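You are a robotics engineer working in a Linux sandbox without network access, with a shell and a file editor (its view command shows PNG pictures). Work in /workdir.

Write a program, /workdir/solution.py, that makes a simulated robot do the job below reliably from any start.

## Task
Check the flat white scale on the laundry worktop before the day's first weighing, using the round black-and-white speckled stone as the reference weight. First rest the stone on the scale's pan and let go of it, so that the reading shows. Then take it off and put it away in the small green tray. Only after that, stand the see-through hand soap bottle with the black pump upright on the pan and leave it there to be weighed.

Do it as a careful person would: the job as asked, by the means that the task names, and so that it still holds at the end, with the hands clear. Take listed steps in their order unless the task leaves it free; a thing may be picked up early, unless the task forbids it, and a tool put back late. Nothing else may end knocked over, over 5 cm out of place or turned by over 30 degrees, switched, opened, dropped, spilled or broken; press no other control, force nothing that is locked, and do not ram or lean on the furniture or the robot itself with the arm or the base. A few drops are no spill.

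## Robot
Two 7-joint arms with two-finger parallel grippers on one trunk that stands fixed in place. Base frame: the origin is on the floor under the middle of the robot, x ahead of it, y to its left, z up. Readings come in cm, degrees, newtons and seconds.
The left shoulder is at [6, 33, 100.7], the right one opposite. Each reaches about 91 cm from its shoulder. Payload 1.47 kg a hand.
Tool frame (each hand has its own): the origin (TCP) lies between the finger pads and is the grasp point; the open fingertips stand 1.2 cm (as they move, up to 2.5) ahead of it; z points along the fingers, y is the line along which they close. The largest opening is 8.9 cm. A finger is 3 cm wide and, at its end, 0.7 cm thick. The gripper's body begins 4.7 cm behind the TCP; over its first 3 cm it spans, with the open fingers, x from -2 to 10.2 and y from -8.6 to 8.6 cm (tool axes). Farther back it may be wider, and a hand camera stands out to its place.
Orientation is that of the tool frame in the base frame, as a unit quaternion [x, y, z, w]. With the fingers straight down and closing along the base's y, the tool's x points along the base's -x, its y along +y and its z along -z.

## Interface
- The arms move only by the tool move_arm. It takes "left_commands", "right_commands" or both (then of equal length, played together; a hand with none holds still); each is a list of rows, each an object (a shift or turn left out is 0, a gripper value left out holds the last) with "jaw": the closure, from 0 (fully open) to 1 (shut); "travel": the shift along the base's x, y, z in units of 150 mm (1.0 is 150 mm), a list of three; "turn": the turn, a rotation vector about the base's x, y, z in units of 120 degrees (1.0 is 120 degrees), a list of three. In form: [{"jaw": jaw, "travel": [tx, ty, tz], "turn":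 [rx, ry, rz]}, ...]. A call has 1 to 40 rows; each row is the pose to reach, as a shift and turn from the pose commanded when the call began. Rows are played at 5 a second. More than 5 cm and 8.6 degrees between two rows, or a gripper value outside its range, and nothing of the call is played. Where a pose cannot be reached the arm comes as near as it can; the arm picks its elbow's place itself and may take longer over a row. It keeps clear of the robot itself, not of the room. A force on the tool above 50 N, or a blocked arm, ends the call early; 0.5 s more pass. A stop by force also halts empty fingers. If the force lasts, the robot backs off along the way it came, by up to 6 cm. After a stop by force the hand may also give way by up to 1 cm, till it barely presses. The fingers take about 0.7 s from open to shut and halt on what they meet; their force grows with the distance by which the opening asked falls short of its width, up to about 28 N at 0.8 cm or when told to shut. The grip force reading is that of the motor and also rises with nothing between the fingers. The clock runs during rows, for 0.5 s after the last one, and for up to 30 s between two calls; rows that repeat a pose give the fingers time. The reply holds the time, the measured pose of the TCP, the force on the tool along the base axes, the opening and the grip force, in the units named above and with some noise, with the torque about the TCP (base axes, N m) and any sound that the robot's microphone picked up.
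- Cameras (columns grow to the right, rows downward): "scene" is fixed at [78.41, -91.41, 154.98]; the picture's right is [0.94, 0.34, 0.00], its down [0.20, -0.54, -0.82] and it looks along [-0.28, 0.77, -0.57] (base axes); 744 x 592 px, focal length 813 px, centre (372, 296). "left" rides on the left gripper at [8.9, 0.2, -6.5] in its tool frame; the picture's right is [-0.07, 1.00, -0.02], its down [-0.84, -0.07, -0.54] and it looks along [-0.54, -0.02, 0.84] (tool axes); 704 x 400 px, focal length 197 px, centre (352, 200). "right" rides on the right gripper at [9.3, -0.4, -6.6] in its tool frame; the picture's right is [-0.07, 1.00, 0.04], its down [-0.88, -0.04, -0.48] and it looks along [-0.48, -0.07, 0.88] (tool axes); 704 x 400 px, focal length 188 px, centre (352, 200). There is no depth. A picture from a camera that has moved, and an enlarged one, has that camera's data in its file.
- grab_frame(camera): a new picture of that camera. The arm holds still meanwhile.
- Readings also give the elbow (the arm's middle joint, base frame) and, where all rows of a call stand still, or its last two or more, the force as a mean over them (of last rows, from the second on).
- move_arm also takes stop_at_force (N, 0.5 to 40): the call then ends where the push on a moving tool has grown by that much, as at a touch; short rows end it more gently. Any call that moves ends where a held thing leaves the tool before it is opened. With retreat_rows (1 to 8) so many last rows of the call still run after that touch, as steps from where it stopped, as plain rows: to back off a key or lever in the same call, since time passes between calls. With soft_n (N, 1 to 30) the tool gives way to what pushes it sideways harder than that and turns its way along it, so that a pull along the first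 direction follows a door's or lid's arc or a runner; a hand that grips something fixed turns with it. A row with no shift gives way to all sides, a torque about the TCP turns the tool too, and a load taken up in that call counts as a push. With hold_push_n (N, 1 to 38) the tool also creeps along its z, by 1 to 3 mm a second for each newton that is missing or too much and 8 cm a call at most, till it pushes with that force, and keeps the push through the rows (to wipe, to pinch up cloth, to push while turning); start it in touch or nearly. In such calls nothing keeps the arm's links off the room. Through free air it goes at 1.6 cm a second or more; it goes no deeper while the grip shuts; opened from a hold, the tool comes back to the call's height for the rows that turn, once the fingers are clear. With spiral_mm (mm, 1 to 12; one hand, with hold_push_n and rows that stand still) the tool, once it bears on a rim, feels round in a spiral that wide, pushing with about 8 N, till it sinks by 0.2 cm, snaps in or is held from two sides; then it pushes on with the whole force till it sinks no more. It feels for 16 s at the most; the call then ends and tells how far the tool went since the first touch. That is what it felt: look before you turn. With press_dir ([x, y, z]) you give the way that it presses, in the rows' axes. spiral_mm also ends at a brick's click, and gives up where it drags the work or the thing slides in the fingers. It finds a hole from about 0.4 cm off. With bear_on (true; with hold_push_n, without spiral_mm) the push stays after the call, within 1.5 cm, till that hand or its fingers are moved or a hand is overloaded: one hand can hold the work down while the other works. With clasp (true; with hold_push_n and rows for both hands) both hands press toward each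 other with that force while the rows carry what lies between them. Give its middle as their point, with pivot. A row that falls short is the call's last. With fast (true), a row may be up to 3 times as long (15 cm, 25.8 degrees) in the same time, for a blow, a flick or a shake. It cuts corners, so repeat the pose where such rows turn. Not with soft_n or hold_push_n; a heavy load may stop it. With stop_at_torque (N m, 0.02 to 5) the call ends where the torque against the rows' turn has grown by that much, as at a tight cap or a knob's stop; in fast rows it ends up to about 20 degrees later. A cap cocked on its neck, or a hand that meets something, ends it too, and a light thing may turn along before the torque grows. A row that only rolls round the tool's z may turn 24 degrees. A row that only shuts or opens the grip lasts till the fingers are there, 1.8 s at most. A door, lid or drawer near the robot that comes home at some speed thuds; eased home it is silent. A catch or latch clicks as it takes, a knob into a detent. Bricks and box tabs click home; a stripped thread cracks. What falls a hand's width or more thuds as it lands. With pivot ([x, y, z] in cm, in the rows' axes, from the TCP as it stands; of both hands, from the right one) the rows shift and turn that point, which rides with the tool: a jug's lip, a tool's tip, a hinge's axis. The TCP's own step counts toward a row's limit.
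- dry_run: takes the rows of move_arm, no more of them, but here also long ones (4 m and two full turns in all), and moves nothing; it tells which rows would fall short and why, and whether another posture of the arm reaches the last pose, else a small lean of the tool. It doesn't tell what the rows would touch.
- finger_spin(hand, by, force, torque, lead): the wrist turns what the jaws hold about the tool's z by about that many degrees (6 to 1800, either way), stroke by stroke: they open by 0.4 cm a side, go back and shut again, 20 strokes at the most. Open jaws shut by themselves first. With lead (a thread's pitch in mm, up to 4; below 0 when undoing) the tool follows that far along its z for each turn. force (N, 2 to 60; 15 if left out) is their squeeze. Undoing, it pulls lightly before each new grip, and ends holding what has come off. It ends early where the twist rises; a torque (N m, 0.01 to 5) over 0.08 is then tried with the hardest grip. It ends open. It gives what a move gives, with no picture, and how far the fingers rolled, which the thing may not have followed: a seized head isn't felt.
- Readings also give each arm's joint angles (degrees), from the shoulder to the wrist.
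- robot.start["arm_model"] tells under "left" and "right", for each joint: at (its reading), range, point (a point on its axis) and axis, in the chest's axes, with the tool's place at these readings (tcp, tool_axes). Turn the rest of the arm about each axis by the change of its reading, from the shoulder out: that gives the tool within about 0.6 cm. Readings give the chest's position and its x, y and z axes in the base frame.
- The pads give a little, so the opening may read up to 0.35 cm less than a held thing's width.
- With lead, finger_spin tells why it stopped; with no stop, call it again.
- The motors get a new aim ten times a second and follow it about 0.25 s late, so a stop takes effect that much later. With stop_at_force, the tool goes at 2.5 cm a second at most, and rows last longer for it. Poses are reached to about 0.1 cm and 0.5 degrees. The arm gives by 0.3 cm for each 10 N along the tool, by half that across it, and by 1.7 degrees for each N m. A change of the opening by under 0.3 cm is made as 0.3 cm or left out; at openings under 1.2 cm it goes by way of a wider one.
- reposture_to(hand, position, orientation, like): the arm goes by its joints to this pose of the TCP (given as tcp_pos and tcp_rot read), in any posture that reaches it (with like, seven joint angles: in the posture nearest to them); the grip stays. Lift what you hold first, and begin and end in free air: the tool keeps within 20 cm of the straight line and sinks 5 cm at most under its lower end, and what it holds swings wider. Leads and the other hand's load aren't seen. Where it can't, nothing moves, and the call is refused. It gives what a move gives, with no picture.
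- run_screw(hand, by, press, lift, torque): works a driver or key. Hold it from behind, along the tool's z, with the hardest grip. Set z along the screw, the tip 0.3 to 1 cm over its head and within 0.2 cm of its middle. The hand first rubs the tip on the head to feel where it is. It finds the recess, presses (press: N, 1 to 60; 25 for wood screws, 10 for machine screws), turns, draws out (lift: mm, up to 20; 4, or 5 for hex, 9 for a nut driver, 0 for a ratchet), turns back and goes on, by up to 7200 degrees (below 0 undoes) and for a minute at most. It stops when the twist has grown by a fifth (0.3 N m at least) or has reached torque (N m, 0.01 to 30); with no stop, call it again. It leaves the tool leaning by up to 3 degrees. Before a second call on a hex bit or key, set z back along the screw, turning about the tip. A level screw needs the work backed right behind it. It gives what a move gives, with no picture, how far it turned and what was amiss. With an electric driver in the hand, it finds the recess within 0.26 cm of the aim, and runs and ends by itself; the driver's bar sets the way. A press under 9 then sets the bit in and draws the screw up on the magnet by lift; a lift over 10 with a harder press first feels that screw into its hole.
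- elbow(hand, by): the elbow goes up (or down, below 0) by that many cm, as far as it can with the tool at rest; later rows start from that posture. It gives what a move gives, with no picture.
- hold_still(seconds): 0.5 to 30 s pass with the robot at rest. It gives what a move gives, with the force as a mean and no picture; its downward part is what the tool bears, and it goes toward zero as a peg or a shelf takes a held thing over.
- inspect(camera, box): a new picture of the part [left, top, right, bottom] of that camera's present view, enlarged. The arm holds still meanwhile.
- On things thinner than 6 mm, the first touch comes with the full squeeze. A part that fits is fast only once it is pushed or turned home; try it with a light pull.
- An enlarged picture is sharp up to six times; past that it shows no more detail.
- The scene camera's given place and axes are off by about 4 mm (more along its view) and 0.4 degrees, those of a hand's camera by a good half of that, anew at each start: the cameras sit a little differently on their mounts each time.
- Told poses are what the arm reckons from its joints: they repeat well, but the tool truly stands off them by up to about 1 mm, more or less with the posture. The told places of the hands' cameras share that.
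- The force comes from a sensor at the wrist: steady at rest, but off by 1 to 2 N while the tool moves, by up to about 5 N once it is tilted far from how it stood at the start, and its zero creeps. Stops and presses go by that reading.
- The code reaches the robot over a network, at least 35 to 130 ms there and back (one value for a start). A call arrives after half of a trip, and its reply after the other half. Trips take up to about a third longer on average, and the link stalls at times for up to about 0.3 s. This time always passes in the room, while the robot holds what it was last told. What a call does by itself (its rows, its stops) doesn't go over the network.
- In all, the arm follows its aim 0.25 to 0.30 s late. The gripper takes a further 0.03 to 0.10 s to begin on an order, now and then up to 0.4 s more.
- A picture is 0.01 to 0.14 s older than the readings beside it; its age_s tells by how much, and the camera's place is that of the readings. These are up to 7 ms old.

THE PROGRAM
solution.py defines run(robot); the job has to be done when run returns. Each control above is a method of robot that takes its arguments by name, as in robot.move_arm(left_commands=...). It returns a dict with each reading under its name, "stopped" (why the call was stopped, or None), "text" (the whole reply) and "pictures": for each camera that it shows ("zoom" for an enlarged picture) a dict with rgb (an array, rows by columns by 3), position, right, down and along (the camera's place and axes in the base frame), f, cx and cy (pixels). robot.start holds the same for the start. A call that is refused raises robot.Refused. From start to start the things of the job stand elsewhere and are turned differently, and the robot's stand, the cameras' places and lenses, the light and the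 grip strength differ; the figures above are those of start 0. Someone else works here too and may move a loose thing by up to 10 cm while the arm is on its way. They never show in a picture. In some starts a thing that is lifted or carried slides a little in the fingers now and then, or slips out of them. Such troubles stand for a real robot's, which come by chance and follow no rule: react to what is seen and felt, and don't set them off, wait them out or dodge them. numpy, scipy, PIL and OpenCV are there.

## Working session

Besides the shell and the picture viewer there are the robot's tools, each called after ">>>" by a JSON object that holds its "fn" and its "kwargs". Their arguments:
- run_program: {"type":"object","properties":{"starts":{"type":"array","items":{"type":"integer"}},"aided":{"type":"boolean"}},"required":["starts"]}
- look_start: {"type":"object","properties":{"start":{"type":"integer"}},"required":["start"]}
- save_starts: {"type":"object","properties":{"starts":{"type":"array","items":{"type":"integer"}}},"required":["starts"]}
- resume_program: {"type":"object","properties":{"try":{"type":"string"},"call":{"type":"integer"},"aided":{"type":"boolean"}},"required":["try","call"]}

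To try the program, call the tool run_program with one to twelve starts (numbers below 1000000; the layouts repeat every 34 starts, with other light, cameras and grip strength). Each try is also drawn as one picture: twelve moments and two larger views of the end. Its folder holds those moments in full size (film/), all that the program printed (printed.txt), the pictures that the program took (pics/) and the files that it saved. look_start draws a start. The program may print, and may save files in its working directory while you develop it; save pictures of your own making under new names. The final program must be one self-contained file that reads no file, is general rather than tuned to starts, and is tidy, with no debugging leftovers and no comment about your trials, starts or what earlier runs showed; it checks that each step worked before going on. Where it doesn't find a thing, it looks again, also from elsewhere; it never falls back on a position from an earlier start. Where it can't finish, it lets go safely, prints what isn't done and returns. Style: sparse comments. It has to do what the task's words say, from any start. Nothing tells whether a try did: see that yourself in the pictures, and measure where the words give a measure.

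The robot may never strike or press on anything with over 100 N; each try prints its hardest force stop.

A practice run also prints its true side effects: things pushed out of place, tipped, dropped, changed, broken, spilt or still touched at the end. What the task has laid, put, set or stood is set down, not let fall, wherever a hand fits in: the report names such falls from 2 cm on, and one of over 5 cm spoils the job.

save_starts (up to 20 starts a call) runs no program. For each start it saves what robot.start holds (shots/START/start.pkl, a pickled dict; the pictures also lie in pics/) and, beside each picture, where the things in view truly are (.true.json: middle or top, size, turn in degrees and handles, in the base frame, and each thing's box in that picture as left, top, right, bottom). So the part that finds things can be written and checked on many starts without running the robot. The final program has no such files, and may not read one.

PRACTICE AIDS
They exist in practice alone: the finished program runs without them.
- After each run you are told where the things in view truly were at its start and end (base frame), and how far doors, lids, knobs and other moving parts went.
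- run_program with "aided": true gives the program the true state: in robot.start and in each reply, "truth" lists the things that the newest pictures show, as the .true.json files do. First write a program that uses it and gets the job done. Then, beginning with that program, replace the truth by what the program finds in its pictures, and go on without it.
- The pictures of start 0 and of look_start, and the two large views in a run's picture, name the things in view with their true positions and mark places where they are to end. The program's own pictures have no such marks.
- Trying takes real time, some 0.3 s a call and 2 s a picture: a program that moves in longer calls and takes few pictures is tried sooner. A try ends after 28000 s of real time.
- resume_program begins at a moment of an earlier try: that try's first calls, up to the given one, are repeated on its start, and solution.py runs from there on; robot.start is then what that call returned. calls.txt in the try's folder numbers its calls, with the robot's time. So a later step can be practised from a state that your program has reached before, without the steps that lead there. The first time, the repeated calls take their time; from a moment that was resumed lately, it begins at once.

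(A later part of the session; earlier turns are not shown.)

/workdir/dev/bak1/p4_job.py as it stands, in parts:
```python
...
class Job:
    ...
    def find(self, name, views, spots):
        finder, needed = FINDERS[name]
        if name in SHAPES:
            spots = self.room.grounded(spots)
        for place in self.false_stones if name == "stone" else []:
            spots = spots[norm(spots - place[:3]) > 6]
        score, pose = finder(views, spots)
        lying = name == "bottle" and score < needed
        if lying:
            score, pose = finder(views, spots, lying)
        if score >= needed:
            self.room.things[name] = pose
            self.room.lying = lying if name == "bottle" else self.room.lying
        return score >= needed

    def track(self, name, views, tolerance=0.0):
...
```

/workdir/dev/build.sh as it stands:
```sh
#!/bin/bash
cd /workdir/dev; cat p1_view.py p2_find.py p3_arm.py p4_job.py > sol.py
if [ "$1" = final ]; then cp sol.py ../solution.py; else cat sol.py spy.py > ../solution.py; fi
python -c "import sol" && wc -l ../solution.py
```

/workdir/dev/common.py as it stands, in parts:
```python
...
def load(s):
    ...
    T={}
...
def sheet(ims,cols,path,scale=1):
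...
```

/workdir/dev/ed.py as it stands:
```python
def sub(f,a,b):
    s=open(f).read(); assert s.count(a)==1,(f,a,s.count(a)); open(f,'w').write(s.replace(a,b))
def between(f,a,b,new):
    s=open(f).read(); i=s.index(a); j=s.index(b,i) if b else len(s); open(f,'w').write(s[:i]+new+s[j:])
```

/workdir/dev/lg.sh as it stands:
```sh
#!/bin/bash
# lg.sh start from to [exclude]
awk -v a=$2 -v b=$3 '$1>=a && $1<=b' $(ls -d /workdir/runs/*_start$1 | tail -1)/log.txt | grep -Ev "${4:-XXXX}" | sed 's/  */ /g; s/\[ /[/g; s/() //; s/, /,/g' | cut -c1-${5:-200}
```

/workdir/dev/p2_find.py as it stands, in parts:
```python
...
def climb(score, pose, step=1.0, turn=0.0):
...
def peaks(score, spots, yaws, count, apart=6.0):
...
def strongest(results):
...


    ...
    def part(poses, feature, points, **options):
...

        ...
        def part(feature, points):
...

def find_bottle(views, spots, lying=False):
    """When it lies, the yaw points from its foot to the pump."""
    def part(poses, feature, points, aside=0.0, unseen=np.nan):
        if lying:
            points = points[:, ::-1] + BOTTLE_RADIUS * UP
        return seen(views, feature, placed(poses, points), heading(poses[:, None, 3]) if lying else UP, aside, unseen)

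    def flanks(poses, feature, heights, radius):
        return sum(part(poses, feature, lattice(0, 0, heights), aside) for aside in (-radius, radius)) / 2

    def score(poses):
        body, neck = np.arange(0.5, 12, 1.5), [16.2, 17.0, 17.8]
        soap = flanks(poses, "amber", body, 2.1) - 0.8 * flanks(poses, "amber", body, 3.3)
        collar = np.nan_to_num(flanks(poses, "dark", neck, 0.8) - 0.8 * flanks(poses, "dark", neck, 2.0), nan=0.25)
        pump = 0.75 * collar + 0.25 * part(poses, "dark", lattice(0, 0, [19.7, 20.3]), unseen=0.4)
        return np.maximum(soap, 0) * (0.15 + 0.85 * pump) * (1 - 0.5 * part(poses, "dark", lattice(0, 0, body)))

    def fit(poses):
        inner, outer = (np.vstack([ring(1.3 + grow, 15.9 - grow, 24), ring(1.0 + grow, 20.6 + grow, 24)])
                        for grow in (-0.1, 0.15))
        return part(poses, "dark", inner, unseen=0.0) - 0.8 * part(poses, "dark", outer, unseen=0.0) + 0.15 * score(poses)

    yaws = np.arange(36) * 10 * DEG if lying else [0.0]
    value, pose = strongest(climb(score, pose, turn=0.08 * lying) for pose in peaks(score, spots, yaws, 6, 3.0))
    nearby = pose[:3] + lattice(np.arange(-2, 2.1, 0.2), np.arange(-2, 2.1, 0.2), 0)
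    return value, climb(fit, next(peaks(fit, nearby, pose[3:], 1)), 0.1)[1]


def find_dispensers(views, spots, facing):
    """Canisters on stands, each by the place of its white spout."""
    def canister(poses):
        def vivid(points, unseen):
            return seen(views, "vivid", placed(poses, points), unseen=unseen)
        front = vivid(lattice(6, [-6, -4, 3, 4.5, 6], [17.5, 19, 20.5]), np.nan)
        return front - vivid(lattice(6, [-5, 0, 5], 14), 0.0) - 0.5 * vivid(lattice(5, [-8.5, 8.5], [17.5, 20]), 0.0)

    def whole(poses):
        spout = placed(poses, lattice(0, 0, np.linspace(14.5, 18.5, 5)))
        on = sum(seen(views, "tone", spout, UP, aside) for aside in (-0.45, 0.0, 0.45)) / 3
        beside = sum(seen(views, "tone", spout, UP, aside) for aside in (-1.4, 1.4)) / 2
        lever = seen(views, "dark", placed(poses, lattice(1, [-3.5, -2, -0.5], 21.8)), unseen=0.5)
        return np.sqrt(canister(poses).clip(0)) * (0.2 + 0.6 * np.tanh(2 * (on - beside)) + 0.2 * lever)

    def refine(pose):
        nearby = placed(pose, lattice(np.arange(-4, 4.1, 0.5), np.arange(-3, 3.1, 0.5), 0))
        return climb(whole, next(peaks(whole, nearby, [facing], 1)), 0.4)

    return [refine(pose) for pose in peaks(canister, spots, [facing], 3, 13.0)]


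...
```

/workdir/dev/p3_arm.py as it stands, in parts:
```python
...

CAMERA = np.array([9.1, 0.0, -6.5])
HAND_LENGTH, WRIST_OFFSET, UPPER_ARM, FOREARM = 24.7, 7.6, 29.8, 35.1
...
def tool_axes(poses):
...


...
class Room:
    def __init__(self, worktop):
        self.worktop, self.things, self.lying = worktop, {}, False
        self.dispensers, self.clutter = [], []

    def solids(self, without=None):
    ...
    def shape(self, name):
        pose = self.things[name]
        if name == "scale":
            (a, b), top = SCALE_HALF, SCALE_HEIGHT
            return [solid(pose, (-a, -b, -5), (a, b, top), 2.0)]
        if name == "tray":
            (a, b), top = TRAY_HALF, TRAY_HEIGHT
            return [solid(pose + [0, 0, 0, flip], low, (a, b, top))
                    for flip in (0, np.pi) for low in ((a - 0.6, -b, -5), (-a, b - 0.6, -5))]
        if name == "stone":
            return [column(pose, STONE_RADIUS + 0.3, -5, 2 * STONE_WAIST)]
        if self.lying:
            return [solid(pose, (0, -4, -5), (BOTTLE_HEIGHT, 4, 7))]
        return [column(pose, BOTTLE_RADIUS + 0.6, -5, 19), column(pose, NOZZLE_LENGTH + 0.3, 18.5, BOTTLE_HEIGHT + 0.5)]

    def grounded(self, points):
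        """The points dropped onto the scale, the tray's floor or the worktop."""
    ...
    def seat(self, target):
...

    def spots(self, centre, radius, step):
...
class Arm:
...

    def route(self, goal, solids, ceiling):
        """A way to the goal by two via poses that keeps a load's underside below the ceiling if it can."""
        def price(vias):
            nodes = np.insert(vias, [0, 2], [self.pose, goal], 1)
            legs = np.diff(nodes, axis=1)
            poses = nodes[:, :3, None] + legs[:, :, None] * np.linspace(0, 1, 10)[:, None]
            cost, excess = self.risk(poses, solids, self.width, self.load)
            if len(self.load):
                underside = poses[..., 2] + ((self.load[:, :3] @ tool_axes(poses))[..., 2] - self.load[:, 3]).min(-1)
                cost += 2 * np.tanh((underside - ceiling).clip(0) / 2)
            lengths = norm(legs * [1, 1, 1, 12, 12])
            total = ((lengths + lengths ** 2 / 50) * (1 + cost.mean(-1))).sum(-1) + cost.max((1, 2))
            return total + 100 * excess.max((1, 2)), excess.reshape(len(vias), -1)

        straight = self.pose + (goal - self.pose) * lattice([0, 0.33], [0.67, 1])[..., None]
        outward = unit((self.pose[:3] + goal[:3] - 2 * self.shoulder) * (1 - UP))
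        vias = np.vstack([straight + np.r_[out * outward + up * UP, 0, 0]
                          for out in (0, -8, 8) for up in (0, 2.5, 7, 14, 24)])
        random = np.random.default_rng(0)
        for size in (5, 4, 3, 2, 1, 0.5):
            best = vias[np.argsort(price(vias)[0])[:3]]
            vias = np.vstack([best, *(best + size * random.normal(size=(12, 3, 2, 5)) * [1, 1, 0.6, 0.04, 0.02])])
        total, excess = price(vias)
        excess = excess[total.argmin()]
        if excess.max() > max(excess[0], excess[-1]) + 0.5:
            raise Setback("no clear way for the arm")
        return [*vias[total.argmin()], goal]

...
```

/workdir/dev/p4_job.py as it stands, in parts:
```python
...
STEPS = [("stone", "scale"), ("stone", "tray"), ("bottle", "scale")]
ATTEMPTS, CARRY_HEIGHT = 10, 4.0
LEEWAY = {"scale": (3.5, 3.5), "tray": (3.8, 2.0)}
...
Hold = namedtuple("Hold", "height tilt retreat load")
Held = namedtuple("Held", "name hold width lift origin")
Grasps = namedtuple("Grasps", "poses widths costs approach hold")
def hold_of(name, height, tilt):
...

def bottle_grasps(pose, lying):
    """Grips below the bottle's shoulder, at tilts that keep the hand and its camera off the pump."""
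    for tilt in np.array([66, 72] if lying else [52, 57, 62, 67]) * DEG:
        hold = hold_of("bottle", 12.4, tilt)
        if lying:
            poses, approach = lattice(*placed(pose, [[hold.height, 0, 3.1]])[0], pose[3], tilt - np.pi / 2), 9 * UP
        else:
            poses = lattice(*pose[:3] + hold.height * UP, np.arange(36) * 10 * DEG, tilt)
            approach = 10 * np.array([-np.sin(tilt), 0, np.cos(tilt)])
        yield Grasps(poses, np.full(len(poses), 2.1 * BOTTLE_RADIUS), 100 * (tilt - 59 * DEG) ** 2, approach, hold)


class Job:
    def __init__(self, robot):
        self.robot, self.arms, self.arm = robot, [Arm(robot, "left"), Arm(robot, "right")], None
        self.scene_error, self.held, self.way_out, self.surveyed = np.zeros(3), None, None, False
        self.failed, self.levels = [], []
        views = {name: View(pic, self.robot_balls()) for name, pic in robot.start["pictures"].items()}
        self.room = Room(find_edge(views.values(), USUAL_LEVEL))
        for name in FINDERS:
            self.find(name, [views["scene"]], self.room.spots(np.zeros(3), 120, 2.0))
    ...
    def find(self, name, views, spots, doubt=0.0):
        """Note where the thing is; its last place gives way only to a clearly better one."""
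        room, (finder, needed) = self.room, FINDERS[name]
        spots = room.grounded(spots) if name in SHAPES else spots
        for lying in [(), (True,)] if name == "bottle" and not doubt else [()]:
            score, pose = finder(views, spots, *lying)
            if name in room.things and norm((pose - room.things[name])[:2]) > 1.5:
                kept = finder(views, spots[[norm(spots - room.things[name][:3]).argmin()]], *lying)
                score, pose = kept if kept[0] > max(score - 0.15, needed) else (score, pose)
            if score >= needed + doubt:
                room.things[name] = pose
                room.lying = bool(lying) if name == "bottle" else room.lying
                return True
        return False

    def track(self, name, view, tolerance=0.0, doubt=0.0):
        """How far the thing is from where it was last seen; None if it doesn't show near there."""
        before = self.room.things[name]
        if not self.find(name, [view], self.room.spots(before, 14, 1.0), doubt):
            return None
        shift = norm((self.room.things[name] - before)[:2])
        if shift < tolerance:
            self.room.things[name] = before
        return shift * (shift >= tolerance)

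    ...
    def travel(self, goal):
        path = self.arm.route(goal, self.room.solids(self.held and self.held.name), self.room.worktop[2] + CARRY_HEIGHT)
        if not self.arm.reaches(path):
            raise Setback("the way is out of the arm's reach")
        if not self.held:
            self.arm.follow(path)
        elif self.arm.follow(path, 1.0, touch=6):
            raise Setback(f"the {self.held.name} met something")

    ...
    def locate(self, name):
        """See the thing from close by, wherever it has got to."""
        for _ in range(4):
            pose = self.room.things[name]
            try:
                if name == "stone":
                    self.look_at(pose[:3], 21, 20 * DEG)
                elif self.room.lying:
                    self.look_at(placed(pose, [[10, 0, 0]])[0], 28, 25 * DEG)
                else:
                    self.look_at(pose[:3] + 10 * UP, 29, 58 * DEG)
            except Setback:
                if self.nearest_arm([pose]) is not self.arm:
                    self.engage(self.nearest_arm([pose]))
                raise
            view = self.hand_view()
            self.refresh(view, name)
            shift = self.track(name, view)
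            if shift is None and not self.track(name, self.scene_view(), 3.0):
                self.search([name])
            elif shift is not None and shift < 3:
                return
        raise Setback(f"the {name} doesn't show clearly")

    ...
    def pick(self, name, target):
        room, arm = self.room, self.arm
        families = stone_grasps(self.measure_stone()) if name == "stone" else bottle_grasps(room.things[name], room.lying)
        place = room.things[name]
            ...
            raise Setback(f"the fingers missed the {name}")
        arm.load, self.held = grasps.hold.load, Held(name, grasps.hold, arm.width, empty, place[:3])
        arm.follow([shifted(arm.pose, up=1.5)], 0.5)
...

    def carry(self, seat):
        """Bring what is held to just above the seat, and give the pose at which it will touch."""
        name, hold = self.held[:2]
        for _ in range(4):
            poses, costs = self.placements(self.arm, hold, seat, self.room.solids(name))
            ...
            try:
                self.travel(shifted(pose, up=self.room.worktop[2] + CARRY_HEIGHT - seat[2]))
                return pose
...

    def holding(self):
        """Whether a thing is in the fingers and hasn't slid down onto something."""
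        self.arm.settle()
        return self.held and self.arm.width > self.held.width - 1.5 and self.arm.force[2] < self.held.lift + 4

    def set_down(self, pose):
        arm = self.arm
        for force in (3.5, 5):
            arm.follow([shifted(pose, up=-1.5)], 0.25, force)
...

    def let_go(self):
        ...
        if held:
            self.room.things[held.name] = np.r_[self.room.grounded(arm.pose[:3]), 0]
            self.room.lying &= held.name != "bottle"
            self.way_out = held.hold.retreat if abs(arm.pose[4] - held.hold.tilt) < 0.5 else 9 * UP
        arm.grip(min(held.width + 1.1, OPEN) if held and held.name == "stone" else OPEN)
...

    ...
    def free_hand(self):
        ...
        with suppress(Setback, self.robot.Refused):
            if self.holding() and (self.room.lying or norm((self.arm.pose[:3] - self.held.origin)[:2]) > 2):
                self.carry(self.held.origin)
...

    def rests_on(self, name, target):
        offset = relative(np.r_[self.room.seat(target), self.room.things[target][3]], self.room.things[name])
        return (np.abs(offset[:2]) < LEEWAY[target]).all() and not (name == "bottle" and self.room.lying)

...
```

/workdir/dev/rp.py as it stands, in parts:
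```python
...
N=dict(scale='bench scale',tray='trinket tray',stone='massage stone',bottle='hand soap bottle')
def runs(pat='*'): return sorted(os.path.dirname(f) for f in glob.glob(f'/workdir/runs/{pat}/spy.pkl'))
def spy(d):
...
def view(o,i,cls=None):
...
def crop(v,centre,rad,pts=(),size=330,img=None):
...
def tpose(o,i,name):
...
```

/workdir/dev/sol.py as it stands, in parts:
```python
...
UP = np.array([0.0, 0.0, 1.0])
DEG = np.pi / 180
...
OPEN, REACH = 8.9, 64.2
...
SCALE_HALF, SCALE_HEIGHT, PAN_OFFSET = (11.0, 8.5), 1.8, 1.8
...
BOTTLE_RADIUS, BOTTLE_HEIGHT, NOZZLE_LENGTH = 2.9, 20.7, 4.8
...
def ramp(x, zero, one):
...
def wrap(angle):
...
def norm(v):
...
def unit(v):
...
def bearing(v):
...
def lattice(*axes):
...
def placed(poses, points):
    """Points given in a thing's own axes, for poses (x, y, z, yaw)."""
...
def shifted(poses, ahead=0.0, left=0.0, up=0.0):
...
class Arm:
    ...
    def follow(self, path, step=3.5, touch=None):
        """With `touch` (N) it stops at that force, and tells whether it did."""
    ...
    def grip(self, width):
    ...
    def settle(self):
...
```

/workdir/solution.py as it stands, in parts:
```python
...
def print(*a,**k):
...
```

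```bash
cd /workdir/dev && python sm.py;  ./lg.sh 4 42 135 'find|route|w 8.8' 130 | sed 's/ q \[[^]]*\]//'; ./lg.sh 4 46 53 'find|route' 130
```

```text
4 394.9s o0.86[0.21,0.03,0.05] G(az-30 t0 r2.) o0.81[0.22,-0.1,0.05] G(az-10 t0 r2.4) G(az-90 t57 r0.4) @195.8 the bottle slipped from the fingers. G(az-80 t57 r0.3) @214.9 the bottle is no longer where it was. @240.1 the bottle doesn't show clearly. @263.0 the bottle doesn't show clearly. @286.3 the bottle doesn't show clearly. @309.0 the bottle doesn't show clearly. @331.3 the bottle doesn't show clearly. @353.7 the bottle doesn't show clearly. G(az-90 t57 r0.5) @371.7 the bottle is no longer where it was. G(az-90 t57 r0.5) @386.6 the bottle is no longer where it was. @394.9 Giving up: too many setbacks. @394.9 Not done: bottle to the scale
 53.5 TRUE massage stone [48.7,-33.5,93.1] 178.0 0 [90.9,95.3]
 53.5 move r 5 [48.9 -33.4 92.8] F [-1.0,-1.1,0.1] w 7.6 
 54.9 TRUE massage stone [48.7,-33.5,94.5] 178.0 1 [92.3,96.8]
 54.9 move r 4 [48.9 -33.3 94.3] F [0.0,0.3,-3.3] w 7.6 
 67.1 TRUE massage stone [41.5,-53.7,97.2] 178.0 1 [94.9,99.5]
 67.1 move r 24 [41.7 -53.5 96.9] F [-0.1,0.1,-3.2] w 7.6 
 73.3 TRUE massage stone [41.5,-53.7,94.9] 178.0 0 [92.6,97.2]
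 73.3 move r 15 [41.8 -53.5 94.7] F [0.1,0.0,-2.5] w 7.6 stopped in row 12 (right hand): the force on th
 74.9 move r 5 [41.8 -53.5 94.6] F [0.0,0.2,-0.2] w 8.46 
 76.8 move r 6 [41.7 -53.5 101.6] F [-0.1,0.1,-0.4] w 8.46 
 78.4 move r 5 [41.7 -53.5 101.6] F [-0.1,0.2,-0.2] w 8.78 
 80.1 move r 3 [38.2 -51.4 105.4] F [0.0,0.2,-0.3] w 8.78 
 85.4 move r 11 [33.4 -32.3 112. ] F [0.0,0.3,0.1] w 8.78 
 91.8 move r 7 [40.6 -47.6 104.6] F [-0.3,0.1,0.2] w 8.78 
 94.5 move r 1 [38.2 -48.2 104.6] F [-0.1,0.0,-0.1] w 8.78 
 96.8 move r 2 [43.1 -47. 104.5] F [0.1,0.2,0.0] w 8.78 
 97.9 outline 0.81 w 7.37 8.93 [41.7 -53.8 95. ] [0.22,-0.1,0.05]
 97.9 GRASP [41.7 -53.7 94.6 -10. 0. ] w 7.38 h 1.89 rate [2.4]
101.5 move r 10 [41.7 -53.7 101.6] F [0.0,0.0,-0.1] w 8.78 
103.8 move r 2 [41.8 -53.6 98.9] F [-0.1,0.0,0.0] w 8.78 
107.6 move r 9 [41.7 -53.7 94.6] F [-0.1,0.0,-0.1] w 8.78 
110.0 move r 18 [41.7 -53.7 93.9] F [-0.1,0.1,-0.2] w 8.78 stopped in row 9 (right hand): the force on
110.9 move r 1 [41.6 -53.7 94.6] F [-0.2,0.2,0.1] w 8.78 
112.7 move r 5 [41.7 -53.7 94.5] F [-0.2,1.1,0.5] w 7.6 
114.2 TRUE massage stone [41.5,-53.7,96.3] 178.0 0 [94.1,98.6]
114.2 move r 4 [41.7 -53.7 96. ] F [-0.1,0.0,-3.5] w 7.6 
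128.4 TRUE massage stone [62.8,-37.9,97.0] -120.0 2 [94.6,99.5]
128.4 move r 30 [62.7 -37.9 96.9] F [0.0,0.0,-3.3] w 7.45 
133.2 TRUE massage stone [61.9,-39.4,97.0] -112.0 2 [94.5,99.4]
133.2 move r 3 [61.8 -39.3 96.8] F [-0.1,0.3,-3.5] w 7.45 
 48.0 move r 9 [49. -33.4 92.9] F [0.0,0.2,-0.2] w 8.89 q [-8 -5 8 129 1 56 28] 
 50.6 move r 18 [49. -33.4 92.1] F [0.0,0.4,0.2] w 8.89 q [-8 -4 8 129 1 54 28] stopped in row 10 (right hand): the force on the t
 51.4 move r 1 [48.9 -33.4 92.8] F [-0.2,0.1,-0.3] w 8.89 q [-8 -5 8 129 1 55 28] 
```

```bash
cd /workdir/dev && ./lg.sh 4 128 134 'route|TRUE|move' 130;  ./lg.sh 4 178 222 'route|find s|find t' 150 | sed 's/ q \[[^]]*\]//' | head -70
```

```text
130.6 find scale [29] 0.19 [43.5 -37.6 91. 336.8] err [3.37,14.95,0.05]
130.6 find scale [29] -1.00 [40.5 -52.5 91. 0. ] err [0.43,0.04,0.05]
130.6 find scale [30] 0.96 [40.5 -52.2 91. 313.5] err [0.43,0.33,0.05]
130.6 find tray [29] 0.76 [61.6 -39.3 91. 136.3] err [-0.95,-1.2,0.05]
130.6 find tray [29] 0.77 [61.7 -39.3 91. 141. ] err [-0.86,-1.2,0.05]
130.6 find bottle [29] -1.00 [23.3 -70.4 91. 0. ] err [-14.36,3.8,0.05]
130.6 find bottle [29] -1.00 [35.8 -75.9 91. 0. ] err [-1.93,-1.71,0.05]
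130.6 find bottle [30] -1.00 [23.3 -70.4 91. 0. ] err [-14.36,3.8,0.05]
130.6 find bottle [30] -1.00 [35.8 -75.9 91. 0. ] err [-1.93,-1.71,0.05]
178.7 find bottle [41] 0.50 [37.8 -74.1 91. 0. ] err [0.11,0.12,0.05]
180.2 move r 3 [37.9 -69. 106.6] F [0.0,0.4,0.3] w 8.74 
181.3 find bottle [42] 0.55 [37.8 -74.1 91. 0. ] err [0.1,0.07,0.05]
184.8 move r 13 [37.8 -74.2 103.4] F [-0.1,0.2,0.1] w 8.74 
186.9 move r 5 [37.8 -74.2 103.4] F [0.0,0.3,0.2] w 6.44 
188.3 TRUE hand soap bottle [37.7,-74.2,101.4] 132.0 0 [92.3,110.6]
188.3 move r 4 [37.7 -74.2 104.8] F [-0.2,0.1,-3.1] w 6.44 
194.7 TRUE hand soap bottle [38.0,-78.1,93.7] 143.0 90 [90.7,96.7]
194.7 move r 23 [39.7 -66.8 107.7] F [-0.4,0.0,-0.1] w 0.0 stopped in row 10 (right hand): the held thing left the tool; 
195.8 PRINT Trying again: the bottle slipped from the fingers.
200.4 move r 5 [39.7 -66.8 107.7] F [-0.2,0.1,-0.1] w 8.89 
202.7 move r 8 [39.3 -57.7 110.2] F [-0.1,0.1,0.2] w 8.89 
204.3 move r 5 [39.3 -57.8 110.2] F [-0.2,0.2,0.2] w 8.89 
206.0 move r 3 [39.6 -49.5 112.7] F [-0.4,0.0,0.1] w 8.89 
207.1 find bottle [45] 0.35 [40.1 -76.6 91. 0. ] err [2.09,1.55,0.25]
207.1 find bottle [45] 0.19 [37.8 -70. 91. 0. ] err [-0.2,8.11,0.25]
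210.0 move r 4 [42.2 -59.5 112.6] F [-0.1,0.2,0.1] w 8.89 
211.1 find bottle [47] 0.52 [39.6 -74.2 91. 0. ] err [1.58,3.92,0.25]
211.1 find bottle [47] 0.30 [39.5 -74.2 91. 0. ] err [1.54,3.92,0.25]
211.1 GRASP [39.6 -74.2 103.4 -80. 57. ] w 6.09 h 12.40 rate [0.3]
213.8 move r 3 [38.2 -65.8 108.8] F [-0.2,-0.1,0.2] w 8.89 
214.9 find bottle [49] 0.44 [40.3 -78.2 91. 0. ] err [2.27,-0.06,0.25]
214.9 find bottle [49] 0.44 [40.3 -78.2 91. 0. ] err [2.25,-0.12,0.25]
214.9 PRINT Trying again: the bottle is no longer where it was.
219.1 move r 5 [38.1 -65.9 108.8] F [-0.3,0.1,0.0] w 8.89 
221.5 move r 9 [36.6 -57.6 114.2] F [0.0,0.3,0.1] w 8.89 
```

```bash
cd /workdir/dev && grep -n "" ../runs/017_start4/calls.txt | sed -n '168,186p' | cut -c1-150; python rp.py 4 43 45 46 47
```

```text
168:168 198.0 s hold_still
169:169 200.4 s move_arm
170:170 202.7 s move_arm
171:171 204.3 s move_arm
172:172 204.4 s dry_run
173:173 204.8 s dry_run
174:174 206.0 s move_arm
175:175 207.1 s hold_still
176:176 207.2 s grab_frame
177:177 207.6 s grab_frame
178:178 208.1 s dry_run
179:179 208.4 s dry_run
180:180 210.0 s move_arm
181:181 211.1 s hold_still
182:182 211.2 s grab_frame
183:183 211.5 s grab_frame
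184:184 212.2 s dry_run
185:185 212.6 s dry_run
186:186 213.8 s move_arm
```

View /workdir/dev/a.png

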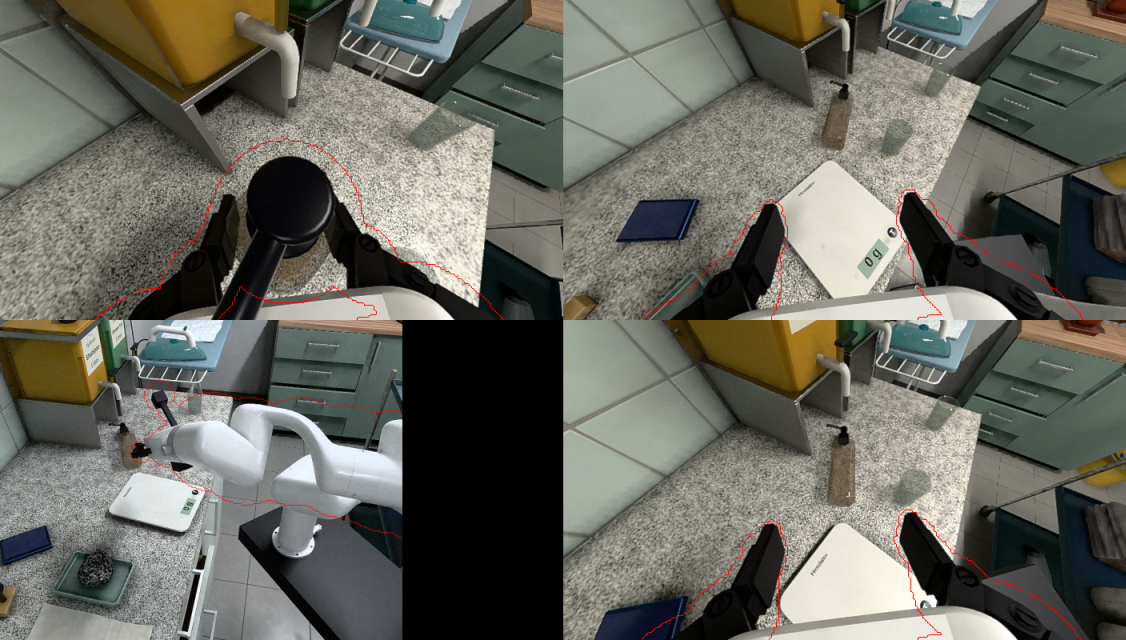

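```bash
cd /workdir/dev && sed -n '156,168p' ../runs/017_start4/calls.txt | tr '\n' ';'; ./lg.sh 4 188 194 'find|TRUE|move' 150
cat > exp_head.py <<'E'

import pickle
np.set_printoptions(precision=1,suppress=True)
class R:
    def __init__(s,r):
        s.r=r; s.Refused=r.Refused; s.start=dict(r.start); s.start.setdefault('arm_model',{'right':{'point':[[6,-33,0]]},'left':{'point':[[6,33,0]]}})
    def __getattr__(s,n):
        def f(**k):
            r=getattr(s.r,n)(**k)
            b=[(t['centre'],t['tilt'],t['foot_top_z'][0]) for t in r.get('truth',[]) if t['name']=='hand soap bottle']
            print(n[:4],r['time'],np.array(r['right_tcp_pos']),r['right_contact_force'],r['right_grip_width'],b,(r['stopped'] or '')[11:50]); return r
        return f
E
cat > exp1.py <<'E'
def run(robot):
    robot=R(robot); arm=Arm(robot,'right'); p=arm.pose.copy()
    goal=np.r_[41.6,-53.6,107.5,p[3:]]
    arm.follow([np.r_[38.3,-72,107.5,p[3:]],goal],1.0,2.3)
    for i in range(3): robot.grab_frame(camera='scene')
    arm.settle(); robot.grab_frame(camera='right')
    arm.grip(OPEN); arm.follow([shifted(arm.pose,-9,0,2.5)],1.2)
E
cat sol.py exp_head.py exp1.py > ../solution.py
```

```text
156 181.3 s hold_still;157 181.5 s grab_frame;158 184.8 s move_arm;159 186.9 s move_arm;160 188.3 s move_arm;161 189.4 s hold_still;162 189.6 s grab_frame;163 189.8 s grab_frame;164 190.7 s dry_run;165 194.7 s move_arm;166 195.8 s hold_still;167 196.9 s hold_still;168 198.0 s hold_still;189.4 route [37.7 -74.2 104.8 -90. 57.6] -> [41.5 -53.7 107.4 -90.3 57. ]
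```

>>> {"fn": "resume_program", "kwargs": {"try": "017_start4", "call": 164, "aided": true}}

```text
start 4: the program crashed; ended at 195 s after 2 calls; force stops 0; side effects: soap bottle tipped; soap bottle was dropped, not set down; hand soap bottle was let fall 8 cm into its place; picture: runs/018_start4/film.png
truly, at the start (base frame, cm): massage stone middle [48.6, -33.7, 93.1], turned 178.0 degrees; bench scale pan top [41.3, -53.8, 92.7], turned -139.0 degrees; trinket tray middle [62.6, -38.1, 91.7], turned -44.0 degrees; hand soap bottle middle [37.7, -74.2, 100.0], turned 132.0 degrees; bench scale tare button middle [30.3, -49.6, 92.8], slid to -0.0 (shut 0.0, open 0.2); bench scale middle [40.1, -52.5, 91.8], turned -139.0 degrees; hand soap pump middle [38.2, -73.3, 110.9], slid to -0.0 (shut 0.0, open 1.1); refill beaker middle [25.8, -68.9, 94.6], turned 17.0 degrees
truly, at the end (base frame, cm): massage stone middle [61.8, -39.3, 93.5], turned -112.0 degrees; bench scale pan top [41.3, -53.8, 92.7], turned -139.0 degrees; trinket tray middle [62.6, -38.1, 91.7], turned -44.0 degrees; hand soap bottle middle [40.9, -77.9, 94.0], turned -13.0 degrees; refill beaker middle [25.8, -68.9, 94.6], turned 17.0 degrees; shampoo canister tap middle [35.8, -88.7, 112.3], turned to 0.0 degrees (shut 0.0, open 90.0); bench scale middle [40.1, -52.5, 91.8], turned -139.0 degrees; hand soap pump middle [39.1, -88.7, 93.8], slid to -0.0 (shut 0.0, open 1.1); bench scale tare button middle [30.3, -49.6, 92.8], slid to -0.0 (shut 0.0, open 0.2); shower gel canister tap middle [22.6, -103.7, 112.3], turned to 0.0 degrees (shut 0.0, open 90.0); refill beaker middle [7.7, -88.8, 94.6], turned 49.0 degrees; ink pad middle [73.8, -55.8, 91.6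], turned -3.0 degrees
truly, parts that move: bench scale tare button slides from 0 (shut) to 2 (open) mm: -0 at the start, -0 to -0 on the way, -0 at the end; hand soap pump slides from 0 (shut) to 11 (open) mm: -0 at the start, -0 to -0 on the way, -0 at the end; shampoo canister tap turns from 0 (shut) to 90 (open) degrees: 0 at the start, 0 to 0 on the way, 0 at the end; shower gel canister tap turns from 0 (shut) to 90 (open) degrees: 0 at the start, 0 to 0 on the way, 0 at the end; laundry unit third top drawer slides from 0 (shut) to 390 (open) mm: 0 at the start, 0 to 0 on the way, 0 at the end; laundry unit third third drawer slides from 0 (shut) to 390 (open) mm: 40.7 at the start, 40.7 to 40.7 on the way, 40.7 at the end
move 194.7 [ 39.1 -68.2 107.7] [-0.1, -0.2, -0.3] 6.44 [([38.5, -77.4, 94.0], 89, 90.2)] row 9 (right hand): the force on the to
Traceback (most recent call last):
  File "solution.py", line 1086, in run
    for i in range(3): robot.grab_frame(camera='scene')
                       ~~~~~~~~~~~~~~~~^^^^^^^^^^^^^^^^
  File "solution.py", line 1080, in f
    print(n[:4],r['time'],np.array(r['right_tcp_pos']),r['right_contact_force'],r['right_grip_width'],b,(r['stopped'] or '')[11:50]); return r
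                ~^^^^^^^^
KeyError: 'time'
```

```bash
cd /workdir/dev && python - <<'E'
from ed import *
sub('exp_head.py',"            print(n[:4]","            if 'time' not in r: print(b); return r\n            print(n[:4]")
E
cat > exp1.py <<'E'
def run(robot):
    robot=R(robot); arm=Arm(robot,'right'); p=arm.pose.copy()
    a,b=np.r_[36,-74,107.5,p[3:]],np.r_[44,-74,107.5,p[3:]]
    arm.follow([a,b,a],1.0,2.3)
    arm.settle(); robot.grab_frame(camera='right')
    arm.grip(OPEN); arm.follow([shifted(arm.pose,-9,0,2.5)],1.2)
E
cat sol.py exp_head.py exp1.py > ../solution.py
```

```text
(no output)
```

>>> {"fn": "resume_program", "kwargs": {"try": "017_start4", "call": 164, "aided": true}}

```text
start 4: the program ran to its end; ended at 202 s after 5 calls; force stops 0; side effects: none; picture: runs/019_start4/film.png
truly, at the start (base frame, cm): massage stone middle [48.6, -33.7, 93.1], turned 178.0 degrees; bench scale pan top [41.3, -53.8, 92.7], turned -139.0 degrees; trinket tray middle [62.6, -38.1, 91.7], turned -44.0 degrees; hand soap bottle middle [37.7, -74.2, 100.0], turned 132.0 degrees; bench scale tare button middle [30.3, -49.6, 92.8], slid to -0.0 (shut 0.0, open 0.2); bench scale middle [40.1, -52.5, 91.8], turned -139.0 degrees; hand soap pump middle [38.2, -73.3, 110.9], slid to -0.0 (shut 0.0, open 1.1); refill beaker middle [25.8, -68.9, 94.6], turned 17.0 degrees
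truly, at the end (base frame, cm): massage stone middle [61.8, -39.3, 93.5], turned -112.0 degrees; bench scale pan top [41.3, -53.8, 92.7], turned -139.0 degrees; trinket tray middle [62.6, -38.1, 91.7], turned -44.0 degrees; hand soap bottle middle [44.7, -71.5, 100.0], turned 124.0 degrees; hand soap pump middle [45.3, -70.7, 110.9], slid to -0.0 (shut 0.0, open 1.1); bench scale middle [40.1, -52.5, 91.8], turned -139.0 degrees; refill beaker middle [25.8, -68.9, 94.6], turned 17.0 degrees; shampoo canister tap middle [35.8, -88.7, 112.3], turned to 0.0 degrees (shut 0.0, open 90.0); bench scale tare button middle [30.3, -49.6, 92.8], slid to -0.0 (shut 0.0, open 0.2); ink pad middle [73.8, -55.8, 91.6], turned -3.0 degrees; laundry unit third top drawer middle [61.7, -43.8, 75.7], slid to 0.0 (shut 0.0, open 39.0); shower gel canister tap middle [22.6, -103.7, 112.3], turned to 0.0 degrees (shut 0.0, open 90.0)
truly, parts that move: bench scale tare button slides from 0 (shut) to 2 (open) mm: -0 at the start, -0 to -0 on the way, -0 at the end; hand soap pump slides from 0 (shut) to 11 (open) mm: -0 at the start, -0 to -0 on the way, -0 at the end; shampoo canister tap turns from 0 (shut) to 90 (open) degrees: 0 at the start, 0 to 0 on the way, 0 at the end; shower gel canister tap turns from 0 (shut) to 90 (open) degrees: 0 at the start, 0 to 0 on the way, 0 at the end; laundry unit third top drawer slides from 0 (shut) to 390 (open) mm: 0 at the start, 0 to 0 on the way, 0 at the end
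move 196.2 [ 44.  -74.  107.7] [0.1, 0.4, 1.4] 6.47 [([44.1, -73.0, 100.3], 9, 90.6)] row 14 (right hand): the force on the t
hold 197.3 [ 44.  -74.  107.6] [-0.2, 0.0, 0.6] 5.97 [([44.1, -73.0, 100.3], 10, 90.6)] 
[([44.1, -73.0, 100.3], 10, 90.6)]
move 199.8 [ 43.9 -73.9 107.6] [-0.3, 0.1, 0.3] 8.89 [([44.1, -73.0, 100.3], 9, 90.6)] 
move 202.1 [ 43.9 -64.9 110.1] [-0.3, -0.2, 0.2] 8.89 [([44.7, -71.5, 100.0], 0, 90.9)]
```

```bash
cd /workdir/dev && python - <<'E'
from ed import *
between('p2_find.py','    yaws = np.arange(36) * 10 * DEG if lying','def find_dispensers','''    def nozzle(poses):
        on, *beside = (part(poses, "dark", lattice(np.arange(1.8, 4.5, 0.4), left, 20.1)) for left in (0, -1.2, 1.2))
        return on - 0.3 * sum(beside)

    yaws = np.arange(36) * 10 * DEG
    guesses = peaks(score, spots, yaws if lying else [0.0], 6, 3.0)
    value, pose = strongest(climb(score, pose, turn=0.08 * lying) for pose in guesses)
    nearby = pose[:3] + lattice(np.arange(-2, 2.1, 0.2), np.arange(-2, 2.1, 0.2), 0)
    pose = climb(fit, next(peaks(fit, nearby, pose[3:], 1)), 0.1)[1]
    return value, pose if lying else next(peaks(nozzle, pose[None, :3], yaws, 1))


''')
sub('p2_find.py','"""When it lies, the yaw points from its foot to the pump."""','"""The yaw is the nozzle\'s or, when it lies, points from its foot to the pump."""')
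E
./build.sh; cat > t_ly.py <<'E'
from rp import *
for d in sum([runs(p+'*') for p in sys.argv[1:]],[]):
    o=spy(d); s=int(d.split('start')[-1]); out=[]; seen_=[]
    for i,l in enumerate(o['L']):
        t=l['T'].get(N['bottle'])
        if not t or l['pic']['f']>300 or 'locate' not in l['by'] or 'survey' in l['by']: continue
        c=np.r_[t['centre'][:2],o['room']['worktop'][2]+1.8*(t['foot_top_z'][0]>o['room']['worktop'][2]+1)]
        if unit(c-l['pos'])@l['pic']['along']<.9 or any(norm(l['pos']-q)<1 for q in seen_): continue
        seen_.append(l['pos']); v=view(o,i); spots=c+lattice(np.arange(-14,14.1),np.arange(-14,14.1),0); t0=time.time()
        (a,p),(b,q)=find_bottle([v],spots),find_bottle([v],spots,True)
        out.append('%d %s up%.2f ly%.2f '%(i,'LY' if t['tilt']>45 else '',a,b)+('%s'%(placed(q,[[9.1,0,0]])[0]-c)[:2]+' %.0f'%np.degrees(q[3]) if t['tilt']>45 else 'noz%.0f'%np.degrees(wrap(p[3]-(t['yaw']-74)*DEG))))
    print(s,'; '.join(out))
print(time.time()-t0)
E
python t_ly.py 013 014 016 017
```

```text
1136 ../solution.py
1 38  up0.84 ly0.46 noz-1; 46  up0.81 ly0.45 noz2
2 38  up0.95 ly0.42 noz-14; 46  up0.82 ly0.39 noz-35
3 38  up0.80 ly0.43 noz-112; 42  up0.83 ly0.41 noz-112; 66  up0.70 ly0.42 noz-129
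4 44  up0.83 ly0.43 noz2; 52  up0.63 ly0.29 noz31; 54  up0.79 ly0.35 noz21; 62  up0.74 ly0.39 noz2
5 38  up0.89 ly0.45 noz3; 54  up0.91 ly0.48 noz3
6 52  up0.90 ly0.44 noz116; 60  up0.78 ly0.45 noz102
7 38  up0.84 ly0.44 noz114; 42  up0.88 ly0.44 noz4; 50  up0.56 ly0.42 noz3
4 64  up0.76 ly0.40 noz2; 72  up0.82 ly0.39 noz51
4 40  up0.76 ly0.40 noz2; 45 LY up0.35 ly1.00 [ 0.3 -0.3] 257; 47 LY up0.49 ly0.95 [-0.1 -0.2] 259; 50 LY up0.32 ly1.00 [ 0.2 -0.1] 257; 52 LY up0.31 ly0.94 [-0.  -0.2] 257; 54 LY up0.24 ly1.00 [ 0.1 -0.1] 257; 103 LY up0.46 ly0.99 [ 0.2 -0.2] 257
0.3405625820159912
```

```bash
cd /workdir/dev && cat > t_nz.py <<'E'
from rp import *
ims=[]
for r,i in [a.split(',') for a in sys.argv[1:]]:
    o=spy(runs('01[34]_start'+r)[0]) if '_' not in r else spy('/workdir/runs/'+r); i=int(i); v=view(o,i); t=tpose(o,i,'bottle'); t[3]-=74*DEG
    sc,p=find_bottle([v],t[:3]+lattice(np.arange(-4,4.1),np.arange(-4,4.1),0))
    pts=[(placed(q,lattice(np.arange(1.8,4.5,.8),0,20.1)),c) for q,c in((t,(255,0,0)),(p,(0,255,255)))]
    ims+=[crop(v,t[:3]+18.5*UP,7,pts,240),crop(v,t[:3]+18.5*UP,7,[],240,v.dark)]
sheet(ims,4,'a.png')
E
python t_nz.py 3,38 6,52 7,38 2,46 4,52 4,44
```

```text
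(no output)
```

View /workdir/dev/a.png

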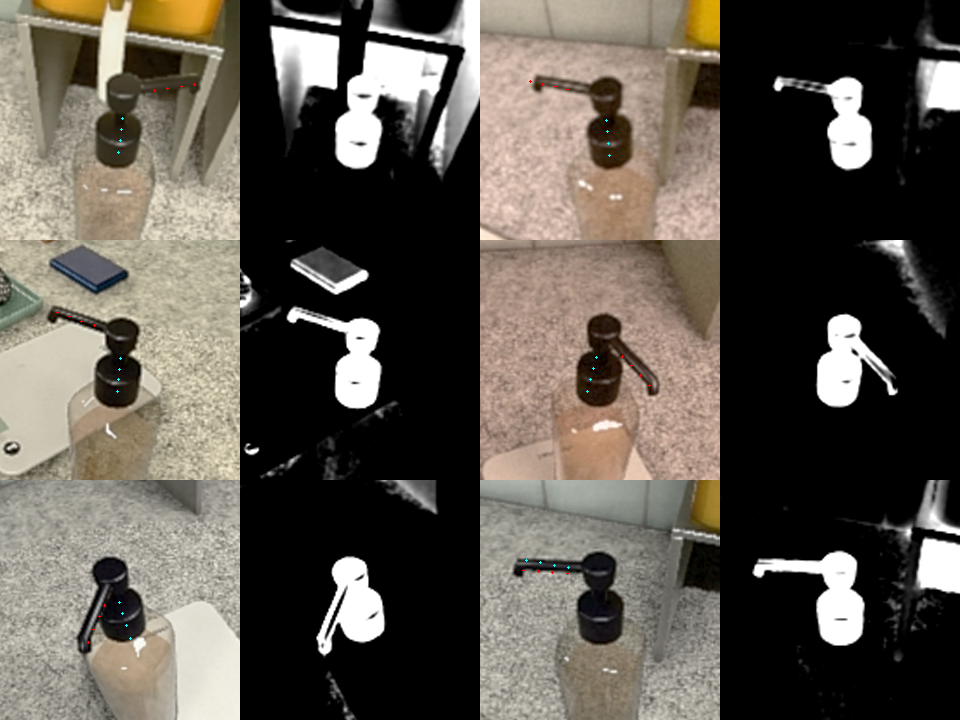

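```bash
cd /workdir/dev && python - <<'E'
from ed import *
f='p2_find.py'
between(f,'def find_bottle(','    def part(poses, feature, points, aside','''def find_bottle(views, spots):
    """The pose has a fifth entry that tells whether the bottle lies on its side."""
    results = (fit_bottle(views, spots, lying) for lying in (False, True))
    return strongest((score - 0.25 * lying, np.r_[pose, lying]) for lying, (score, pose) in enumerate(results))


def fit_bottle(views, spots, lying):
    """The yaw is the nozzle's or, when it lies, points from its foot to the pump."""
''')
sub(f,'''        on, *beside = (part(poses, "dark", lattice(np.arange(1.8, 4.5, 0.4), left, 20.1)) for left in (0, -1.2, 1.2))
        return on - 0.3 * sum(beside)
''','''        on, beside = (part(poses, "dark", lattice(np.arange(1.8, 4.5, 0.4), left, 20.2))
                      for left in ([-0.2, 0, 0.2], [-1.2, 1.2]))
        before_collar = np.cos(poses[:, 3] - bearing(views[0].pos - poses[:, :3])) > 0.9
        return (on - 0.6 * beside) * np.where(before_collar, 0.45, 1.0)
''')
f='p3_arm.py'
sub(f,'''        self.worktop, self.things, self.lying = worktop, {}, False
        self.dispensers, self.clutter = [], []
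''','''        self.worktop, self.things, self.dispensers, self.clutter = worktop, {}, [], []

    def lying(self, name):
        return name == "bottle" and bool(self.things[name][4])
''')
sub(f,'if self.lying:','if self.lying(name):')
sub(f,'''    def route(self, goal, solids, ceiling):
        """A way to the goal by two via poses that keeps a load's underside below the ceiling if it can."""
''','''    def route(self, goal, solids, grounded):
        """A way to the goal by two via poses that keeps a load low over the ground if it can."""
''')
sub(f,'''                underside = poses[..., 2] + ((self.load[:, :3] @ tool_axes(poses))[..., 2] - self.load[:, 3]).min(-1)
                cost += 2 * np.tanh((underside - ceiling).clip(0) / 2)
''','''                centres = poses[..., None, :3] + self.load[:, :3] @ tool_axes(poses)
                drop = ((centres - grounded(centres))[..., 2] - self.load[:, 3]).min(-1)
                cost += 4 * np.tanh((drop - CARRY_HEIGHT).clip(0) / 2)
''')
sub(f,'CAMERA = np.array([9.1, 0.0, -6.5])','CAMERA, CARRY_HEIGHT = np.array([9.1, 0.0, -6.5]), 1.8')
f='p4_job.py'
sub(f,'ATTEMPTS, CARRY_HEIGHT = 10, 4.0','ATTEMPTS = 10')
sub(f,'self.held.name), self.room.worktop[2] + CARRY_HEIGHT)','self.held.name), self.room.grounded)')
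sub(f,'up=self.room.worktop[2] + CARRY_HEIGHT - seat[2]','up=self.room.worktop[2] + SCALE_HEIGHT + CARRY_HEIGHT - seat[2]')
between(f,'def bottle_grasps(','class Job','''def bottle_grasps(pose):
    """Grips that keep the hand and its camera clear of the pump, and from under the nozzle."""
    width = 2.1 * BOTTLE_RADIUS
    if pose[4]:
        for height, tilt in ((12.4, 66 * DEG), (12.4, 78 * DEG), (12.4, 90 * DEG), (8.0, 90 * DEG)):
            poses = lattice(*placed(pose, [[height, 0, 3.1]])[0], pose[3], tilt - np.pi / 2)
            yield Grasps(poses, [width], 2 * tilt, 9 * UP, hold_of("bottle", height, tilt))
        return
    for tilt in np.array([52, 57, 62, 67]) * DEG:
        poses = lattice(*pose[:3] + 12.4 * UP, np.arange(36) * 10 * DEG, tilt)
        costs = 50 * (tilt - 61 * DEG) ** 2 + 3 * ramp(np.cos(poses[:, 3] - pose[3]), 0.1, -0.9)
        approach = 10 * np.array([-np.sin(tilt), 0, np.cos(tilt)])
        yield Grasps(poses, np.full(36, width), costs, approach, hold_of("bottle", 12.4, tilt))


''')
between(f,'        for lying in [(), (True,)]','    def track(','''        score, pose = finder(views, spots)
        if score >= needed + doubt and name in room.things and norm((pose - room.things[name])[:2]) > 1.5:
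            kept = finder(views, spots[[norm(spots - room.things[name][:3]).argmin()]])
            score, pose = kept if kept[0] > max(score - 0.15, needed) else (score, pose)
        if score >= needed + doubt:
            room.things[name] = pose
        return score >= needed + doubt

''')
sub(f,'elif self.room.lying:','elif self.room.lying(name):')
sub(f,'bottle_grasps(room.things[name], room.lying)','bottle_grasps(room.things[name])')
sub(f,'''            self.room.things[held.name] = np.r_[self.room.grounded(arm.pose[:3]), 0]
            self.room.lying &= held.name != "bottle"
''','''            self.room.things[held.name] = np.r_[self.room.grounded(arm.pose[:3]), 0 * self.room.things[held.name][3:]]
''')
sub(f,'(self.room.lying or norm(','(self.room.lying(self.held.name) or norm(')
sub(f,'not (name == "bottle" and self.room.lying)','not self.room.lying(name)')
sub(f,'touch=6','touch=2.5')
sub(f,'''    def carry(self, seat):
        """Bring what is held to just above the seat, and give the pose at which it will touch."""
        name, hold = self.held[:2]
        for _ in range(4):''','''    def carry(self, seat):
        """Bring what is held to just above the seat, and give the pose at which it will touch."""
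        name, hold = self.held[:2]
        for _ in range(6):''')
sub(f,'self.arm.force[2] < self.held.lift + 4','self.arm.force[2] < self.held.lift - 1')
sub('t_ly.py','find_bottle([v],spots),find_bottle([v],spots,True)','fit_bottle([v],spots,False),fit_bottle([v],spots,True)')
E
./build.sh;python t_ly.py 013 014 016
```

```text
1146 ../solution.py
1 38  up0.84 ly0.46 noz-1; 46  up0.81 ly0.45 noz2
2 38  up0.95 ly0.42 noz-14; 46  up0.82 ly0.39 noz5
3 38  up0.80 ly0.43 noz58; 42  up0.83 ly0.41 noz58; 66  up0.70 ly0.42 noz1
4 44  up0.83 ly0.43 noz2; 52  up0.63 ly0.29 noz1; 54  up0.79 ly0.35 noz21; 62  up0.74 ly0.39 noz2
5 38  up0.89 ly0.45 noz3; 54  up0.91 ly0.48 noz3
6 52  up0.90 ly0.44 noz116; 60  up0.78 ly0.45 noz2
7 38  up0.84 ly0.44 noz4; 42  up0.88 ly0.44 noz4; 50  up0.56 ly0.42 noz3
4 64  up0.76 ly0.40 noz2; 72  up0.82 ly0.39 noz1
0.34875011444091797
```

```bash
cd /workdir/dev && python - <<'E'
from ed import *
f='p2_find.py'
sub(f,'on, beside = (part(poses, "dark", lattice(np.arange(1.8','on, beside = (part(poses, "tone", lattice(np.arange(1.8')
sub(f,'(on - 0.6 * beside) * np.where(before_collar, 0.45, 1.0)','(beside - on) * np.where(before_collar, 0.3, 1.0)')
sub(f,'peaks(nozzle, pose[None, :3], yaws, 1)','peaks(nozzle, pose[None, :3], np.arange(90) * 4 * DEG, 1)')
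f='p4_job.py'
sub(f,'"name hold width lift origin"','"name hold width empty pose"')
sub(f,'Held(name, grasps.hold, arm.width, empty, place[:3])','Held(name, grasps.hold, arm.width, empty, arm.pose)')
between(f,'    def holding(','    def set_down','''    def holding(self):
        """Whether the fingers still bear the thing; tilting the hand shifts the force reading."""
        arm, held = self.arm, self.held
        arm.settle()
        return (held and arm.width > held.width - 1.5
                and arm.force[2] < held.empty - 1 + 2 * abs(arm.pose[4] - held.pose[4]))

''')
sub(f,'''            if self.holding() and (self.room.lying(self.held.name) or norm((self.arm.pose[:3] - self.held.origin)[:2]) > 2):
                self.carry(self.held.origin)''','''            if self.holding() and (self.room.lying(self.held.name) or norm(self.arm.pose - self.held.pose) > 2):
                self.carry(self.room.grounded(self.held.pose[:3]))''')
E
./build.sh;python t_ly.py 013 014 016 | sed 's/ up[0-9.]* ly[0-9.]*//g' | tr '\n' '|'
```

```text
1148 ../solution.py
1 38  noz3; 46  noz0|2 38  noz-18; 46  noz3|3 38  noz60; 42  noz60; 66  noz1|4 44  noz2; 52  noz31; 54  noz23; 62  noz4|5 38  noz3; 54  noz3|6 52  noz0; 60  noz4|7 38  noz2; 42  noz2; 50  noz3|4 64  noz2; 72  noz1|0.3318641185760498|
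```

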